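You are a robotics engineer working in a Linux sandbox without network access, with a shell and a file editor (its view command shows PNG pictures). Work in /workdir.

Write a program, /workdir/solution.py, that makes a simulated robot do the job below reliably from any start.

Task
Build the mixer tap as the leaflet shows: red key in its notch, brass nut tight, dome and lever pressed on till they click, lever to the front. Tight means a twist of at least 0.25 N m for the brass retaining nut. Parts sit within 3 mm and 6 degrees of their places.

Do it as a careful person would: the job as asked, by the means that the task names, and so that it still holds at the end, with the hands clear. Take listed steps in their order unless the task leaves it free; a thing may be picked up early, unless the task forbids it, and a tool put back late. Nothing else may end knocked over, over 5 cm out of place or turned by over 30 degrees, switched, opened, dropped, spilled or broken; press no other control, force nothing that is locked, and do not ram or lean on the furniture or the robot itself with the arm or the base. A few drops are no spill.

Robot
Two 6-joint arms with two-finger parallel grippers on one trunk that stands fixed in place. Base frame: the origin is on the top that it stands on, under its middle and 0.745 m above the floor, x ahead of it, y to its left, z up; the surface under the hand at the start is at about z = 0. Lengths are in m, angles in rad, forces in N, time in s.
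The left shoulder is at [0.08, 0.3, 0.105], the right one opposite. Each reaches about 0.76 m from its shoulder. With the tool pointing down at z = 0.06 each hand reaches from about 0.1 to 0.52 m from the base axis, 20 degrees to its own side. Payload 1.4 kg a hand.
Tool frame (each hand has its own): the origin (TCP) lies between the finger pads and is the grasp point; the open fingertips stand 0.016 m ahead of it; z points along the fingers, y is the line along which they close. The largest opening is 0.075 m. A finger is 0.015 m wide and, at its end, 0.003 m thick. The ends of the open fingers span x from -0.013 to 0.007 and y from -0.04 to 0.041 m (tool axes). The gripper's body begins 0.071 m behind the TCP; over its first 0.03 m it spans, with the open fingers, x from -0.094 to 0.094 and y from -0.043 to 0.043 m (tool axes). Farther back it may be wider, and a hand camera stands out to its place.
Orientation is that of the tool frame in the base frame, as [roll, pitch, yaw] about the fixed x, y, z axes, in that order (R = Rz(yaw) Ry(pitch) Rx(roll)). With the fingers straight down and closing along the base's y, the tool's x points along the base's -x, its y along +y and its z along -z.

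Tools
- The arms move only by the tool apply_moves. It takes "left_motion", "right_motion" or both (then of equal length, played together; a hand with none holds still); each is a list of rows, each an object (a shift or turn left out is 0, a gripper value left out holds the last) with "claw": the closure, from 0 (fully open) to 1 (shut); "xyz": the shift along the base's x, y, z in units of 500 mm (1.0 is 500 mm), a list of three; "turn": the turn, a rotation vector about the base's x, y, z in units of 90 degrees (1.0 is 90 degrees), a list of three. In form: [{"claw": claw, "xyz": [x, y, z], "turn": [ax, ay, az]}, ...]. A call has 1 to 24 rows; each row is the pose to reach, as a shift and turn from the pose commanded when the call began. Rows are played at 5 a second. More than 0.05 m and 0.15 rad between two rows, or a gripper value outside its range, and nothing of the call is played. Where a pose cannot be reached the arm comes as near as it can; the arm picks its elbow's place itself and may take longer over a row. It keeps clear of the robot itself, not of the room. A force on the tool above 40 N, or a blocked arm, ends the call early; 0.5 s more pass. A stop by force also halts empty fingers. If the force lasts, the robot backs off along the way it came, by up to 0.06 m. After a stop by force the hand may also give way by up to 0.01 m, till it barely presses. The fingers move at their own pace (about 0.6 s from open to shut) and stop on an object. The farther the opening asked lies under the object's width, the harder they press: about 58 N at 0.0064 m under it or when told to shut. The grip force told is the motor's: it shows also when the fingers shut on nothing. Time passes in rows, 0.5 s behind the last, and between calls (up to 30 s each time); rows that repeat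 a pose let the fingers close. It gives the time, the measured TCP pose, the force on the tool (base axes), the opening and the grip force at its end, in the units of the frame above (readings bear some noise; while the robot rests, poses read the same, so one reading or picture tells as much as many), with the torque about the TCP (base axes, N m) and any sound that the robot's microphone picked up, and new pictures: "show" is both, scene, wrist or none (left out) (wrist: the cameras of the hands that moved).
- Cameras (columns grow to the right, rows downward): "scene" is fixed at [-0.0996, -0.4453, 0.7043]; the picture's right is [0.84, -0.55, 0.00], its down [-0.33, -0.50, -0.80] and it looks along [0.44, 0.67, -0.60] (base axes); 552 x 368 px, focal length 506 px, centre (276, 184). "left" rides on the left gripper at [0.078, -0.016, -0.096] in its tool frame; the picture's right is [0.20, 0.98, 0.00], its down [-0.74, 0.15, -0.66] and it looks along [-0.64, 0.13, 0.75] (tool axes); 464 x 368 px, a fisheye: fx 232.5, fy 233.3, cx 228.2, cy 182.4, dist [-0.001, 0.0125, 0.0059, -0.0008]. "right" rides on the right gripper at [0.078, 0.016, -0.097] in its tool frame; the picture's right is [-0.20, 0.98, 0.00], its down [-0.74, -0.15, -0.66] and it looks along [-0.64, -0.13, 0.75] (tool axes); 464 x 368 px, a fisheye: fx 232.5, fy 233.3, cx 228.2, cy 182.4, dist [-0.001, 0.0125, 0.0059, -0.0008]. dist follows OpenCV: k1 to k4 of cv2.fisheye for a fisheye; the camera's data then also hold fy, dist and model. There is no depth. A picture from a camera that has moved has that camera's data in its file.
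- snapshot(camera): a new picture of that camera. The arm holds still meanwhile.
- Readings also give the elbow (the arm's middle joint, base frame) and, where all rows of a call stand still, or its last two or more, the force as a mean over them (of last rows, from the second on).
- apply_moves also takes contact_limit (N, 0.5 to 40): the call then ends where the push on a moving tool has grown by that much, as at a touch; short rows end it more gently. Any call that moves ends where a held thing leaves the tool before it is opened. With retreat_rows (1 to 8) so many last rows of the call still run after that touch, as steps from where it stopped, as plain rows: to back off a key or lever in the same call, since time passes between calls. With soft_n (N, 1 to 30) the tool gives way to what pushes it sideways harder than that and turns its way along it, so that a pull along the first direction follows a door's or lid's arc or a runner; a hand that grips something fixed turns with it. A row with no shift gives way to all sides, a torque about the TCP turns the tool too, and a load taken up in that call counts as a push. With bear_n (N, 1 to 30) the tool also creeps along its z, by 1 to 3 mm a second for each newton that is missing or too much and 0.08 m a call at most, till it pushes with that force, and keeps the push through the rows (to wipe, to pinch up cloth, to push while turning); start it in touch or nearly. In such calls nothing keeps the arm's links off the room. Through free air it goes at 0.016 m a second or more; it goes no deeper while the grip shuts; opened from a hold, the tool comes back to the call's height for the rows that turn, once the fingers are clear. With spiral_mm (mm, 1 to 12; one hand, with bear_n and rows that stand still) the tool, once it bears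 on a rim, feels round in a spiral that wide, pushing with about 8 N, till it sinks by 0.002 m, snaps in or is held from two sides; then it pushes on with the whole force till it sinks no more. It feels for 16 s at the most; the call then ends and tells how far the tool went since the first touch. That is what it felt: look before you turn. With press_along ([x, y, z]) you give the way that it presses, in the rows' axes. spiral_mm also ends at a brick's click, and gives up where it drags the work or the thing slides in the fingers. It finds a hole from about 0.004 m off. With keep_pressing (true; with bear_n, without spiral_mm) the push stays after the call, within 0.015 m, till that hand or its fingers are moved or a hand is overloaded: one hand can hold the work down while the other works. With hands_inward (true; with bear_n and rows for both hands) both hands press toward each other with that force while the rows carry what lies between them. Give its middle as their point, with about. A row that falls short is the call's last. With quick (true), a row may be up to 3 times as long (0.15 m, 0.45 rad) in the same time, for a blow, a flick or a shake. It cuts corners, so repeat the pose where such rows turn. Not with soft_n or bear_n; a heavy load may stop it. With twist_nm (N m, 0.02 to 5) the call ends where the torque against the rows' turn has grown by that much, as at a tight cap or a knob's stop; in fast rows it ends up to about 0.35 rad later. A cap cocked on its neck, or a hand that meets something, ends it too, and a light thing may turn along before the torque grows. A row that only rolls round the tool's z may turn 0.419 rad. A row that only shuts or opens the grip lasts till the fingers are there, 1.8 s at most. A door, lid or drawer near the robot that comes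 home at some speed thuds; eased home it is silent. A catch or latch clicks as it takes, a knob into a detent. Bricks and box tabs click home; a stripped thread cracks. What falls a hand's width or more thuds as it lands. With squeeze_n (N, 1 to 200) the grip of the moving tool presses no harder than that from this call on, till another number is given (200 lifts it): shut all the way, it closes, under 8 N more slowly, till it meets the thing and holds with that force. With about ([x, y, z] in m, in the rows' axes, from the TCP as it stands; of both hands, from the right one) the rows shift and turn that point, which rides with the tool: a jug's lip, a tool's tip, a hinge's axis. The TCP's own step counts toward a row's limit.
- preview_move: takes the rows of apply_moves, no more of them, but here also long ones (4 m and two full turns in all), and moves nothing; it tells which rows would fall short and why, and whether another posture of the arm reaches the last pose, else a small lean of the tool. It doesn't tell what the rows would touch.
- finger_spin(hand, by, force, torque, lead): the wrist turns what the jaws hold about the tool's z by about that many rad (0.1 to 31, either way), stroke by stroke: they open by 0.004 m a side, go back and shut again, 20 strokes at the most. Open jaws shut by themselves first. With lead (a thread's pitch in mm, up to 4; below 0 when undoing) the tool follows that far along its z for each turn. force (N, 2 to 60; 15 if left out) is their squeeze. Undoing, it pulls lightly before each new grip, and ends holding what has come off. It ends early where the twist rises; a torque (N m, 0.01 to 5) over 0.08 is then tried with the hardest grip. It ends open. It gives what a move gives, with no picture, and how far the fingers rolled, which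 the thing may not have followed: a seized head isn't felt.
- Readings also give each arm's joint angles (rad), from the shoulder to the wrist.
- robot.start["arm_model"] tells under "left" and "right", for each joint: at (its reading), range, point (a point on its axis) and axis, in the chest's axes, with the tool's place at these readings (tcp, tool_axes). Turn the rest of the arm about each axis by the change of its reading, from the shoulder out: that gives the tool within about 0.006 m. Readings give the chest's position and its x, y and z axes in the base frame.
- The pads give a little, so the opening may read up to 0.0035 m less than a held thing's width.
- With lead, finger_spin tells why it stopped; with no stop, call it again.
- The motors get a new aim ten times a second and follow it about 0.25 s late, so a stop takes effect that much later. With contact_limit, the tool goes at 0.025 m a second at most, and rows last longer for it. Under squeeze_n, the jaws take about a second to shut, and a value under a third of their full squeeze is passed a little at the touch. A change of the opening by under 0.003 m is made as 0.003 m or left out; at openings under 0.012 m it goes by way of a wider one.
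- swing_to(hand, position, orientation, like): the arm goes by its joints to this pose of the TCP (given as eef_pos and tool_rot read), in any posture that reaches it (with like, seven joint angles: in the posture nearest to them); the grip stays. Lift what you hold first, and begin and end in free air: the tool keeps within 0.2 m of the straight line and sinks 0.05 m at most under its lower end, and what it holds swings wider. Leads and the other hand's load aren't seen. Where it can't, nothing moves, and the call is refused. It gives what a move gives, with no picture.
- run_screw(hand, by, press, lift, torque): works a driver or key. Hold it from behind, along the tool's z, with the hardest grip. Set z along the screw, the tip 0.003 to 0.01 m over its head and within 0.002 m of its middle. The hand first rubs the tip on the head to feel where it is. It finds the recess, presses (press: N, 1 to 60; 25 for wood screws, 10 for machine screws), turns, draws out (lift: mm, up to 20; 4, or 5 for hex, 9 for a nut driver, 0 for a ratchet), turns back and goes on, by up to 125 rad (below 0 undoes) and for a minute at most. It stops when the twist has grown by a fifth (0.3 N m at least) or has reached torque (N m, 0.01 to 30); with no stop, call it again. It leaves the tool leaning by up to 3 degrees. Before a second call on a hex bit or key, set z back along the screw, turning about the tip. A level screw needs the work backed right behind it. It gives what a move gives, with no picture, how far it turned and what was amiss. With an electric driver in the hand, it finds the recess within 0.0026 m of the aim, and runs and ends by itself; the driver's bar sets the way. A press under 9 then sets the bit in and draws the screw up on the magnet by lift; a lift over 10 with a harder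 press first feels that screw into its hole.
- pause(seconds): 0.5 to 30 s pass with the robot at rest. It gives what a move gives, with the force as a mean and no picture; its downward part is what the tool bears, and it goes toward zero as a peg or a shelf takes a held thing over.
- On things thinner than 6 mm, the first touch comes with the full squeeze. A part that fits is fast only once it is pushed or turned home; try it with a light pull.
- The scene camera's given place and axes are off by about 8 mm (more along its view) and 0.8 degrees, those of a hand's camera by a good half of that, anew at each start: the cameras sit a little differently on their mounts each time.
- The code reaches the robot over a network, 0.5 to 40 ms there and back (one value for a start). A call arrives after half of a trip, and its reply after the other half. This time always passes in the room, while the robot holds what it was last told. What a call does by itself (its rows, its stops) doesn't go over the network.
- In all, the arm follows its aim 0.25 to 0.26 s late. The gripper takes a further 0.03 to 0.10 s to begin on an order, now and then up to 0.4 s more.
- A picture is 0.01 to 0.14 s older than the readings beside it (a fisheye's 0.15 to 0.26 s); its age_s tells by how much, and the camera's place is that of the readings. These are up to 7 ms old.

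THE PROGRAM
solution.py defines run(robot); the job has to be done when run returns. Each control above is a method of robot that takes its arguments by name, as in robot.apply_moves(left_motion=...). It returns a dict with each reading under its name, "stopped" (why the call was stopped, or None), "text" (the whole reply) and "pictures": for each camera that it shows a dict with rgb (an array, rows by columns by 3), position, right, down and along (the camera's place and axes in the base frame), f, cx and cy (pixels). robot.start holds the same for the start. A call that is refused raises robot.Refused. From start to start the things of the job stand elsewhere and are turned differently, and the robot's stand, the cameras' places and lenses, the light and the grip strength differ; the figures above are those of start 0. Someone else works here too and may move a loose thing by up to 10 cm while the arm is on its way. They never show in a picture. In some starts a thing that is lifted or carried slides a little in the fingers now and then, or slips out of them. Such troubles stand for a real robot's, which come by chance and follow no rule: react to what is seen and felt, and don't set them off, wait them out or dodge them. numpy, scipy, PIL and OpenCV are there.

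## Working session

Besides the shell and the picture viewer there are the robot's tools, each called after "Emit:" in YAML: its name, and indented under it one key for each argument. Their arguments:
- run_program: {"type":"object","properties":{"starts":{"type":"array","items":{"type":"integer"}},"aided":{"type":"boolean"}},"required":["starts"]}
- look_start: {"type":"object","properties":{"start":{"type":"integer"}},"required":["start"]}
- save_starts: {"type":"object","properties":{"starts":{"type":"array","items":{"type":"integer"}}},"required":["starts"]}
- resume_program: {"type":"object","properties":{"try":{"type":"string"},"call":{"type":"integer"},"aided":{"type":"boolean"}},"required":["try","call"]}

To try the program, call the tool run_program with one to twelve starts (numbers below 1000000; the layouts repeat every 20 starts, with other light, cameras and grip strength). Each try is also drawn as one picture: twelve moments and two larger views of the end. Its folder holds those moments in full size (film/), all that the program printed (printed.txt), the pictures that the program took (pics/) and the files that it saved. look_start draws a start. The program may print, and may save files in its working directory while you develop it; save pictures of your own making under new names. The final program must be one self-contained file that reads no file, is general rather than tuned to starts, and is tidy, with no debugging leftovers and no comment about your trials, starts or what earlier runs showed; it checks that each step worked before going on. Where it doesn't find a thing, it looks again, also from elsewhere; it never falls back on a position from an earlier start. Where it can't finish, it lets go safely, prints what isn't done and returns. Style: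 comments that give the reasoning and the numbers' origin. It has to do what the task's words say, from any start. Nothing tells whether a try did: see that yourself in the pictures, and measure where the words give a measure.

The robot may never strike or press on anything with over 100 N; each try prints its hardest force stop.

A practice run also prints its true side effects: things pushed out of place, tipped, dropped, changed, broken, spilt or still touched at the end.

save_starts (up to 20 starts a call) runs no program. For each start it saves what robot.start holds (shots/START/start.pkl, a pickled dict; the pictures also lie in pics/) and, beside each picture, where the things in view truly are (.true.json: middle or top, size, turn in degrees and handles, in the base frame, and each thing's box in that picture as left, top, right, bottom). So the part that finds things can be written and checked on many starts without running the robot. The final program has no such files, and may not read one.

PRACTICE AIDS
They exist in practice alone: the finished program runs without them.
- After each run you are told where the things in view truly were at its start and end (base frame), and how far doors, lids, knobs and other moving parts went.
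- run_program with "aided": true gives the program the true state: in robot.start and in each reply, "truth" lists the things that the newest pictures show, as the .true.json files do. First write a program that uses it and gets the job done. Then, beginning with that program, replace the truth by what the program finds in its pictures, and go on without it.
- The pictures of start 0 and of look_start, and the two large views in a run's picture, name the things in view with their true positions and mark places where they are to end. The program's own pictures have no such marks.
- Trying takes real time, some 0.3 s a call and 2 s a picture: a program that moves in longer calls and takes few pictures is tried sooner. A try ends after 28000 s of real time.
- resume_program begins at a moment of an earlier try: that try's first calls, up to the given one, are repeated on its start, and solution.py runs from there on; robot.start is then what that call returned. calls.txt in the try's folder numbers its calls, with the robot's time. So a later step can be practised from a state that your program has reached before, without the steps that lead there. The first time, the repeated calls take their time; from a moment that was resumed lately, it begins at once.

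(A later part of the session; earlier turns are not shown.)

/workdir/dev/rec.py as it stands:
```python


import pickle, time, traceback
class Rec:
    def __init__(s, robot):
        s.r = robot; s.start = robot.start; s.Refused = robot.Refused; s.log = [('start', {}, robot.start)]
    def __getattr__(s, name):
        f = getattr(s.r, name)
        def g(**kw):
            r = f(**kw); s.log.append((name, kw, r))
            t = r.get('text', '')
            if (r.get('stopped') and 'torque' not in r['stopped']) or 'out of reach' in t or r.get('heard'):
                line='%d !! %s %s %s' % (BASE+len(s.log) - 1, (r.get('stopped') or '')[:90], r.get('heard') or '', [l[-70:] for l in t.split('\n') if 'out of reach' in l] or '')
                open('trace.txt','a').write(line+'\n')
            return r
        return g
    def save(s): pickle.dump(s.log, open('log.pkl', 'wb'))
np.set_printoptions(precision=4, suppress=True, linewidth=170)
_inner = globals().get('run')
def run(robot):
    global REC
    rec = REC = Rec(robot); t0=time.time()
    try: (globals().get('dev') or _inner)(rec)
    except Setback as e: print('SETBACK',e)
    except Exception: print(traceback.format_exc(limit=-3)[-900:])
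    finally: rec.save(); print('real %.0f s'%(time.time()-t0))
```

View /workdir/runs/027_start19/film.png

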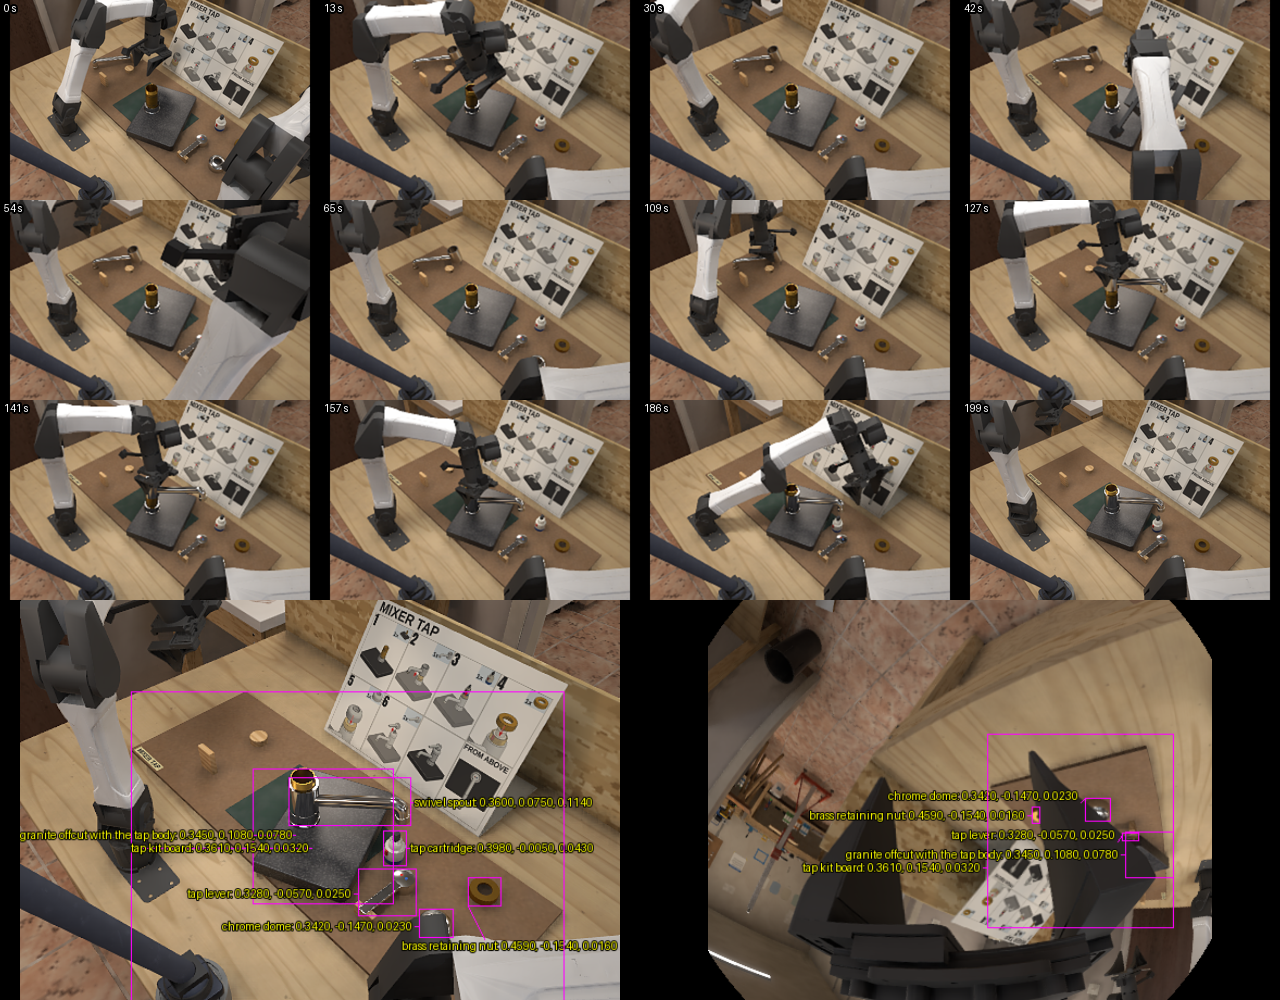

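```bash
cd /workdir; ls; wc -l src/*.py; cat build.sh tr.sh
```

```text
__pycache__
build.sh
dev
pics
runs
shots
solution.py
src
start0
tr.sh
viz
   169 src/10_math.py
   322 src/20_view.py
    78 src/30_parts.py
   185 src/40_calib.py
   209 src/50_rig.py
    81 src/60_survey.py
   269 src/65_find.py
   184 src/70_plan.py
   131 src/80_steps.py
   495 src/90_job.py
  2123 total
#!/bin/bash
# build.sh            -> final program
# build.sh rec        -> final program + recorder
# build.sh NAME       -> sources + recorder + dev/d0.py + dev/NAME.py (defines dev(robot))
cd /workdir
if [ -z "$1" ]; then cat src/*.py > solution.py
elif [ "$1" = rec ]; then cat src/*.py dev/rec.py > solution.py
else cat src/*.py dev/rec.py dev/d0.py dev/$1.py > solution.py; fi
python3 -m py_compile solution.py && wc -l solution.py
#!/bin/bash
# tr.sh RUN_startS [from] [to] : compact trace
awk -v a=${2:-0} -v b=${3:-99999} '$1>=a && $1<=b' runs/$1/trace.txt | cut -c1-150 | awk '{k=$2; if((k=="lower"||k=="press"||k=="stroke")&&k==p){n++; last=$0; next} if(n>0){print last}; n=0; if(k!="STATE")print; p=k}'
```

```bash
cd /workdir; cat src/10_math.py src/20_view.py
```

```text
import collections
import copy
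import functools
import itertools

import cv2
import numpy as np
from scipy.spatial.transform import Rotation

MM = 0.001
DEG = np.pi / 180
UP = np.array([0.0, 0.0, 1.0])


class Setback(Exception):
    """A step did not work out; the text says what was seen or felt."""


# ---------------------------------------------------------------- poses
# A pose is a 4 x 4 matrix. All helpers also take stacks of them.

def pose_of(position=(0, 0, 0), rotation=None):
    position = np.asarray(position, float)
    rotation = np.eye(3) if rotation is None else rotation
    pose = np.zeros(np.broadcast_shapes(position.shape[:-1], rotation.shape[:-2]) + (4, 4))
    pose[..., :3, :3], pose[..., :3, 3], pose[..., 3, 3] = rotation, position, 1
    return pose


def shift(x=0.0, y=0.0, z=0.0):
    return pose_of(np.stack(np.broadcast_arrays(x, y, z), -1))


def turn(axis, angle):
    """The pose that turns about x (0), y (1) or z (2)."""
    i, j = (axis + 1) % 3, (axis + 2) % 3
    pose = np.tile(np.eye(4), np.shape(angle) + (1, 1))
    pose[..., i, i] = pose[..., j, j] = np.cos(angle)
    pose[..., j, i], pose[..., i, j] = np.sin(angle), -np.sin(angle)
    return pose


def twist(values):
    """The pose for a shift (first three values) and a rotation vector."""
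    values = np.asarray(values, float)
    return pose_of(values[:3], cv2.Rodrigues(values[3:].copy())[0])


def inverse(pose):
    return np.linalg.inv(pose)


def carry(pose, points):
    return np.asarray(points, float) @ np.swapaxes(pose[..., :3, :3], -1, -2) + pose[..., None, :3, 3] \
        if np.ndim(points) > 1 else pose[..., :3, :3] @ np.asarray(points, float) + pose[..., :3, 3]


def gap(start, goal):
    """Shift and rotation vector from one pose to another, in base axes."""
    spin = Rotation.from_matrix(goal[:3, :3] @ start[:3, :3].T).as_rotvec()
    return np.r_[goal[:3, 3] - start[:3, 3], spin]


def moved(pose, change):
    """The pose after a change as gap() gives it."""
    return pose_of(pose[:3, 3] + change[:3], twist(change)[:3, :3] @ pose[:3, :3])


def blend(start, goal, steps):
    change = gap(start, goal)
    return np.array([moved(start, change * k / steps) for k in range(1, steps + 1)])


def yaw_of(pose):
    return np.arctan2(pose[1, 0] - pose[0, 1], pose[0, 0] + pose[1, 1])


def lean_of(pose):
    return np.arccos(np.clip(pose[2, 2], -1, 1))


def wrap(angle):
    return (angle + np.pi) % (2 * np.pi) - np.pi


def unit(vectors):
    return vectors / (np.linalg.norm(vectors, axis=-1, keepdims=True) + 1e-12)


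def length(vectors):
    return np.linalg.norm(vectors, axis=-1)


# ---------------------------------------------------------------- arm kinematics
# Link sizes and joint ranges are those of robot.start["arm_model"], with the
# angles counted from the posture "upper arm upright, fingers straight down".

FINGERS_DOWN = turn(1, np.pi)
SHOULDER = np.array([0.02, 0.0, 0.105])
UPPER_ARM = 0.264
FOREARM = np.array([0.245, 0.0, 0.06])
WRIST_DROP = 0.074
WRIST_TO_TCP = np.array([0.044, 0.0, 0.1663])
JOINT_LOW = np.array([-2.58, -1.536, -1.536, -3.107, -1.536, -2.059])
JOINT_HIGH = np.array([2.58, 2.059, 1.483, -0.035, 1.536, 2.059])


def links(foot, joints):
    """Poses of the five joints from the shoulder on, and of the tool, at these angles."""
    q = np.moveaxis(np.asarray(joints, float), -1, 0)
    shoulder = shift(*foot) @ turn(2, q[0]) @ shift(*SHOULDER) @ turn(1, q[1])
    elbow = shoulder @ shift(z=UPPER_ARM) @ turn(1, q[2])
    pitch = elbow @ shift(*FOREARM) @ turn(1, q[3])
    side = pitch @ shift(z=-WRIST_DROP) @ turn(0, q[4])
    roll = side @ turn(2, q[5])
    return shoulder, elbow, pitch, side, roll, roll @ FINGERS_DOWN @ shift(*WRIST_TO_TCP)


def tool_at(foot, joints):
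    return links(foot, joints)[-1]


def weight_torques(joints):
    """Roughly what the arm's weight loads each joint with (N m): 7 N each at elbow, wrist and hand."""
    frames = links(np.zeros(3), joints)
    weights = [frames[1][..., :3, 3], frames[2][..., :3, 3], carry(frames[5], (-0.02, 0, -0.11))]
    torques = np.zeros(np.shape(joints))
    for k, axis in enumerate((1, 1, 1, 0, 2)):
        for centre in weights[min(k, 2):]:
            torques[..., k + 1] += 7 * (np.cross(UP, centre - frames[k][..., :3, 3]) * frames[k][..., :3, axis]).sum(-1)
    return torques


def jacobian(joints, point):
    """Shift of a point (from the foot) and turn of the tool for each joint's turn."""
    frames = (np.eye(4),) + links(np.zeros(3), joints)
    axes = np.array([frame[:3, axis] for frame, axis in zip(frames, (2, 1, 1, 1, 0, 2))])
    return np.hstack([np.cross(axes, point - np.array(frames)[:6, :3, 3]), axes]).T


def joints_for(foot, tool):
    """Joint angles (elbow up) for a tool pose; NaN where it is too far away."""
    centre = carry(tool, -WRIST_TO_TCP) - foot
    swing = np.arctan2(centre[..., 1], centre[..., 0])
    r = turn(2, -swing) @ tool @ FINGERS_DOWN
    pitch = np.arctan2(r[..., 0, 2], r[..., 2, 2])
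    side = -np.arcsin(np.clip(r[..., 1, 2], -1, 1))
    roll = np.arctan2(r[..., 1, 0], r[..., 1, 1])
    out = np.hypot(centre[..., 0], centre[..., 1]) + WRIST_DROP * np.sin(pitch) - SHOULDER[0]
    high = centre[..., 2] + WRIST_DROP * np.cos(pitch) - SHOULDER[2]
    fore = length(FOREARM)
    with np.errstate(invalid="ignore"):
        bend = np.arccos((out ** 2 + high ** 2 - UPPER_ARM ** 2 - fore ** 2) / (2 * UPPER_ARM * fore))
    lift = np.arctan2(out, high) - np.arctan2(fore * np.sin(bend), UPPER_ARM + fore * np.cos(bend))
    elbow = bend - np.arctan2(FOREARM[0], FOREARM[2])
    return np.stack([swing, lift, elbow, pitch - lift - elbow, side, roll], -1)


def joint_room(joints):
    """Least distance of any joint from its end stop; negative where out of reach."""
    return np.nan_to_num(np.minimum(joints - JOINT_LOW, JOINT_HIGH - joints).min(-1), nan=-1.0)


def leaning(heading, lean):
    """Tool orientation whose fingers lean from straight down toward a heading.

    The jaws then close level, and the camera looks from the near side.
    """
    return turn(2, heading) @ turn(1, -np.asarray(lean)) @ FINGERS_DOWN


# ---------------------------------------------------------------- pictures

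class View:
    """A picture with the best known pose of its camera (axes: right, down, along)."""

    def __init__(self, picture):
        self.rgb = np.asarray(picture["rgb"])
        self.focal = np.array([picture["f"], picture.get("fy", picture["f"])])
        self.centre = np.array([picture["cx"], picture["cy"]])
        self.bend = np.r_[picture["dist"][::-1], 1] if picture.get("model") == "fisheye" else None
        u, _, v = np.linalg.svd(np.column_stack([picture[k] for k in ("right", "down", "along")]))
        self.pose = pose_of(picture["position"], u @ v)
        self.hand = self.reading = self.opening = self.tool = None

        # Brightness and two colour differences, doubled: brass and bare board
        # often differ in colour alone.
        red, green, blue = np.moveaxis(cv2.GaussianBlur(self.rgb.astype(np.float32), (0, 0), 0.6), -1, 0)
        grey = (red + green + blue) / 3
        self.tones = np.dstack([grey, red - green, (red + green) / 2 - blue])
        self.in_frame = np.ones(grey.shape, np.uint8)
        if self.bend is not None:
            rows, columns = np.indices(grey.shape)
            self.in_frame[np.hypot(columns - self.centre[0], rows - self.centre[1]) > self.focal[0] * 1.02] = 0
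        self.clear = self.in_frame

    @property
    def eye(self):
        return self.pose[:3, 3]

    def project(self, points):
        local = (np.asarray(points, float) - self.eye) @ self.pose[:3, :3]
        if self.bend is None:
            return self.centre + self.focal * local[..., :2] / np.maximum(local[..., 2:], 1e-6)
        across = length(local[..., :2]) + 1e-12
        angle = np.minimum(np.arctan2(across, local[..., 2]), 1.7)
        return self.centre + self.focal * local[..., :2] * (angle * np.polyval(self.bend, angle ** 2) / across)[..., None]

    def own_rays(self, pixels):
        """Unit rays through pixels, in the camera's axes."""
        flat = (np.asarray(pixels, float) - self.centre) / self.focal
        if self.bend is None:
            return unit(np.concatenate([flat, np.ones_like(flat[..., :1])], -1))
        seen = angle = length(flat)[..., None] + 1e-12
        for _ in range(5):
            angle = seen / np.polyval(self.bend, angle ** 2)
        return np.concatenate([flat * np.sin(angle) / seen, np.cos(angle)], -1)

    def rays(self, pixels):
        return self.own_rays(pixels) @ self.pose[:3, :3].T

    def on_level(self, pixels, height):
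        """Where the rays through pixels meet the level plane at this height."""
        rays = self.rays(pixels)
        return self.eye + rays * (height - self.eye[2]) / np.minimum(rays[..., 2:], -1e-3)

    def shows(self, pixels, mask=None):
        return sample(self.clear if mask is None else mask, pixels, cv2.INTER_NEAREST) > 0


def sample(image, pixels, how=cv2.INTER_LINEAR):
    """The image's values at an array of pixels; zero outside it."""
    flat = np.asarray(pixels, np.float32).reshape(-1, 2)
    count = len(flat)
    # cv2.remap wants a map with sides under 32768.
    grid = np.zeros((count // 1024 + 1, 1024, 2), np.float32)
    grid.reshape(-1, 2)[:count] = flat
    values = cv2.remap(image, grid, None, how)
    return values.reshape((-1,) + image.shape[2:])[:count].reshape(np.shape(pixels)[:-1] + image.shape[2:])


# ---------------------------------------------------------------- shapes
# Every solid gives its contours as seen from an eye (points and directions)
# and tells how far points lie from it.

class Lathe:
    """A solid of revolution about z, from a closed anticlockwise profile.

    The profile's corners are (radius, height) in mm; those with a third
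    entry are sharp and show as rings.
    """

    CELL, MARGIN = 0.25, 20

    def __init__(self, profile, pose=None):
        self.pose = np.eye(4) if pose is None else pose
        corners = np.array([corner[:2] for corner in profile], float)
        sharp = [len(corner) > 2 for corner in profile]
        self.rings = corners[sharp] * MM
        sides = np.roll(corners, -1, 0) - corners
        normals = unit(np.column_stack([sides[:, 1], -sides[:, 0]]))
        smooth = unit(normals + np.roll(normals, 1, 0))
        self.walls = []
        for k, side in enumerate(sides):
            following = (k + 1) % len(sides)
            first = normals[k] if sharp[k] else smooth[k]
            last = normals[k] if sharp[following] else smooth[following]
            if max(first[0], last[0]) > 0.05:
                part = np.linspace(0, 1, int(length(side) / 1.5) + 2)[:, None]
                self.walls.append(((corners[k] + part * side) * MM, unit(first + part * (last - first))))
        self.low = corners[:, 1].min() - self.MARGIN
        cells = np.round((corners - [0, self.low]) / self.CELL).astype(np.int32)
        section = np.zeros(cells.max(0)[::-1] + int(self.MARGIN / self.CELL), np.uint8)
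        cv2.fillPoly(section, [cells], 1)
        self.field = (cv2.distanceTransform(1 - section, cv2.DIST_L2, 5)
                      - cv2.distanceTransform(section, cv2.DIST_L2, 5)) * self.CELL * MM

    def contours(self, eye, spacing):
        points, directions = [np.zeros((0, 3))], [np.zeros((0, 3))]
        for radius, height in self.rings:
            angle = np.linspace(0, 2 * np.pi, max(8, int(2 * np.pi * radius / spacing)), endpoint=False)
            points.append(np.column_stack([radius * np.cos(angle), radius * np.sin(angle), np.full_like(angle, height)]))
            directions.append(np.column_stack([-np.sin(angle), np.cos(angle), 0 * angle]))
        away, bearing = np.hypot(eye[0], eye[1]) + 1e-9, np.arctan2(eye[1], eye[0])
        for places, normals in self.walls:
            # The outline is where the surface's normal is square to the line
            # of sight. Solve for the angle on a fine profile, then thin it out.
            fine = np.linspace(0, len(places) - 1, 12 * len(places))
            r, h, nr, nh = (np.interp(fine, np.arange(len(places)), v) for v in (*places.T, *normals.T))
            cosine = (nr * r + nh * (h - eye[2])) / (np.maximum(nr, 1e-6) * away)
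            r, h, nr, nh, cosine = (v[np.abs(cosine) <= 1] for v in (r, h, nr, nh, cosine))
            for hand in (-1, 1) if len(r) > 1 else ():
                angle = bearing + hand * np.arccos(cosine)
                point = np.column_stack([r * np.cos(angle), r * np.sin(angle), h])
                normal = np.column_stack([nr * np.cos(angle), nr * np.sin(angle), nh])
                direction = unit(np.cross(normal, point - eye))
                run = np.r_[0, np.cumsum(np.abs((np.diff(point, axis=0) * direction[1:]).sum(1)))]
                keep = np.unique(np.searchsorted(run, np.arange(spacing / 2, run[-1], spacing)))
                points.append(point[keep])
                directions.append(direction[keep])
        return np.vstack(points), np.vstack(directions)

    def distance(self, points):
        cells = np.stack([np.hypot(points[..., 0], points[..., 1]) / MM, points[..., 2] / MM - self.low], -1) / self.CELL
        within = np.clip(cells, 0, np.array(self.field.shape[::-1]) - 1)
        return sample(self.field, within, cv2.INTER_NEAREST) + length(cells - within) * self.CELL * MM


class Block:
    """A box between two corners (mm); its edges stop short of rounded corners."""

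    def __init__(self, low, high, pose=None, rounded=0.0):
        self.pose = np.eye(4) if pose is None else pose
        self.low, self.high, self.rounded = np.array(low) * MM, np.array(high) * MM, rounded * MM

    def contours(self, eye, spacing):
        points, directions = [], []
        for axis in range(2 if self.rounded else 3):
            first, last = self.low[axis] + self.rounded, self.high[axis] - self.rounded
            count = max(1, int(round((last - first) / spacing)))
            for sides in itertools.product((self.low, self.high), repeat=2):
                edge = np.empty((count, 3))
                edge[:, axis] = first + (np.arange(count) + 0.5) * (last - first) / count
                for side, other in zip(sides, ((axis + 1) % 3, (axis + 2) % 3)):
                    edge[:, other] = side[other]
                points.append(edge)
                directions.append(np.tile(np.eye(3)[axis], (count, 1)))
        return np.vstack(points), np.vstack(directions)

    def distance(self, points):
        beyond = np.maximum(self.low - points, points - self.high)
        return length(np.maximum(beyond, 0)) + np.minimum(beyond.max(-1), 0)


def rod(start, end, radius):
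    """A round bar between two points (mm) whose ends do not show."""
    start, end = np.array(start, float), np.array(end, float)
    along = unit(end - start)
    size = length(end - start)
    axes = np.column_stack([[1, 0, 0], np.cross(along, [1, 0, 0]), along])
    bar = Lathe([(0, 0), (radius, 0, 1), (radius, size, 1), (0, size)], pose_of(start * MM, axes))
    bar.rings = []
    return bar


def placed(shape, pose):
    """The same solids, moved to a pose."""
    solids = [copy.copy(solid) for solid in shape]
    for solid in solids:
        solid.pose = pose @ solid.pose
    return solids


def distance_to(shape, points):
    """How far points (in the shape's axes) lie from its solids; negative inside."""
    return np.min([solid.distance(carry(inverse(solid.pose), points)) for solid in shape], 0)


def seen_contours(shape, eye, spacing, hiding=()):
    """The contours of a list of solids that an eye can see, in the shape's axes.

    hiding lists other shapes, with their poses in these axes.
    """
    points, directions = [], []
    for solid in shape:
        own, along = solid.contours(carry(inverse(solid.pose), eye), spacing)
        points.append(carry(solid.pose, own))
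        directions.append(along @ solid.pose[:3, :3].T)
    points, directions = np.vstack(points), np.vstack(directions)
    # Step toward the eye: finely near by, where the walls are thin.
    steps = np.r_[np.arange(1, 60, 1.2), np.arange(60, 200, 4)] * MM
    sight = points[:, None] + unit(eye - points)[:, None] * np.minimum(steps, length(eye - points)[:, None])[..., None]
    hidden = distance_to(shape, sight).min(1) < -0.6 * MM
    for other, pose in hiding:
        hidden |= distance_to(other, carry(inverse(pose), sight)).min(1) < -0.6 * MM
    return points[~hidden], directions[~hidden]


# ---------------------------------------------------------------- fitting contours to edges

STEP_PX = 0.5


def across_contours(view, points, directions, place, mask=None):
    """The contour points that the view shows, their pixels, and the normals there."""
    pixels = view.project(place(points))
    along = view.project(place(points + directions * 1e-4)) - pixels
    keep = view.shows(pixels, mask) & (length(along) > 0.005)
    return points[keep], pixels[keep], unit(along[keep])[:, ::-1] * [1, -1]


def edge_peaks(view, pixels, normals, reach, mask=None):
    """Edges across a contour: their offsets (px) and their strengths (0 to 1)."""
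    offsets = np.arange(-reach - 1.5, reach + 1.51, STEP_PX)
    line = pixels[:, None] + normals[:, None] * offsets[:, None]
    along = np.column_stack([-normals[:, 1], normals[:, 0]])[:, None]
    strips = np.array([sample(view.tones, line + k * along) for k in (-2, -1, 0, 1, 2)])
    tones = strips.mean(0)
    across = length(tones[:, 2:] - tones[:, :-2])
    # An edge that runs the contour's way changes across it, not along it.
    lengthwise = length(strips[3:].mean(0) - strips[:2].mean(0))[:, 1:-1] / 3
    slope = np.maximum(across - 0.7 * lengthwise, 0) / (tones[:, 1:-1, 0] + 25)
    before, here, after = slope[:, :-2], slope[:, 1:-1], slope[:, 2:]
    peak = (here > before) & (here >= after) & view.shows(line[:, 2:-2], mask)
    fine = np.clip(0.5 * (before - after) / np.minimum(before - 2 * here + after, -1e-9), -0.5, 0.5)
    # Grain gives slopes of about 0.01, so 0.035 counts as half an edge.
    return offsets[2:-2] + fine * STEP_PX, peak * here ** 2 / (here ** 2 + 0.035 ** 2)


def match_edges(offsets, strengths, slopes, centre, spread, rng, tolerance=0.6):
    """The parameters that lay contour points on edges, and how well each then lies.

    A point moves by slopes @ x pixels. The parameters are scaled so that their
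    prior is a unit normal about centre; they are searched within spread of 0.
    """
    order = np.argsort(-strengths, 1)[:, :max(4, offsets.shape[1] // 7)]
    grid = np.arange(offsets.min() - 2, offsets.max() + 2, STEP_PX)
    offsets, strengths = np.take_along_axis(offsets, order, 1), np.take_along_axis(strengths, order, 1)
    rows = np.arange(len(slopes))
    x, scatter = np.zeros(len(centre)), np.eye(len(centre)) * spread ** 2
    widest = np.percentile(length(slopes), 75) * spread
    # Random search, narrowing as the edges are blurred less.
    for blur in np.geomspace(max(widest / 3, 0.8), 0.8, 6) if widest > 0.8 else ():
        table = (strengths[:, None] * np.exp(-0.5 * ((grid[:, None] - offsets[:, None]) / blur) ** 2)).max(2)
        trials = np.vstack([x, rng.multivariate_normal(x, scatter, 250 * len(x))])
        cells = np.clip(np.rint((trials @ slopes.T - grid[0]) / STEP_PX), 0, len(grid) - 1).astype(int)
        score = table[rows, cells].sum(1) - ((trials - centre) ** 2).sum(1)
        best = trials[np.argsort(-score)[:10 * len(x)]]
        x, scatter = best[0], np.atleast_2d(np.cov(best.T)) * 1.5 + np.eye(len(x)) * 1e-4
    # Then least squares on the nearest edges. Neighbouring points share their
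    # errors, so each counts as if it were good to only 1.5 px.
    for blur in np.geomspace(1.0, tolerance, 8):
        support = strengths * np.exp(-0.5 * ((offsets - (slopes @ x)[:, None]) / blur) ** 2)
        nearest = support.argmax(1)
        weighted = slopes.T * support[rows, nearest] / 1.5 ** 2
        x = np.linalg.solve(weighted @ slopes + np.eye(len(x)), weighted @ offsets[rows, nearest] + centre)
    return x, support[rows, nearest]


def fit_contours(views, contours, place, size, start=None, rounds=3, spread=1.0, whole_frame=False):
    """Fit size parameters (each with a unit normal prior) to the edges in views.

    contours(view, x) gives the points and directions to be matched, and
    place(view, x, points) puts such points into the base frame. Returns the
    parameters and the support (0 to 1) of each point, view by view.
    """
    rng = np.random.default_rng(0)
    x = np.zeros(size) if start is None else np.array(start, float)
    for _ in range(rounds):
        seen = []
        for view in views:
            points, pixels, normals = across_contours(view, *contours(view, x), lambda p: place(view, x, p),
                                                      view.in_frame if whole_frame else None)
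            slopes = np.column_stack([((view.project(place(view, x + 1e-3 * e, points)) - pixels) * normals).sum(1)
                                      for e in np.eye(size)]) / 1e-3
            seen.append((pixels, normals, slopes))
        slopes = np.vstack([entry[2] for entry in seen])
        if len(slopes) < 10:
            return x, [np.zeros(0) for _ in views]
        reach = np.ceil(np.clip(2.5 * spread * np.percentile(length(slopes), 90), 3, 40))
        peaks = [edge_peaks(view, pixels, normals, reach, view.in_frame if whole_frame else None)
                 for view, (pixels, normals, _) in zip(views, seen)]
        step, support = match_edges(*(np.vstack(part) for part in zip(*peaks)), slopes, -x, spread, rng)
        x = x + step
        spread *= 0.3
    return x, np.split(support, np.cumsum([len(entry[0]) for entry in seen])[:-1])


def fit_shape(views, shape, guess, doubt, hiding=(), rider=None, heading=0.0, spacing_px=2.5):
    """The pose of a shape near a guess, and the share of its contours that show.

    doubt gives how far off the guess may be: three shifts and three turns in
    the shape's own axes (turned by heading about its z), zero for what is
    known. If the shape rides on something, rider(view) gives that thing's
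    pose and the guess is relative to it.
    """
    basis = np.kron(np.eye(2), turn(2, heading)[:3, :3]) @ np.diag(doubt)[:, np.flatnonzero(doubt)]

    def pose_in(view, x):
        return (np.eye(4) if rider is None else rider(view)) @ guess @ twist(basis @ x)

    def contours(view, x):
        back = inverse(pose_in(view, x))
        eye = carry(back, view.eye)
        return seen_contours(shape, eye, spacing_px * length(eye) / view.focal[0],
                             [(other, back @ pose) for other, pose in hiding])

    x, support = fit_contours(views, contours, lambda view, x, points: carry(pose_in(view, x), points),
                              basis.shape[1])
    support = np.concatenate(support)
    return guess @ twist(basis @ x), support.sum() / max(len(support), 30)
```

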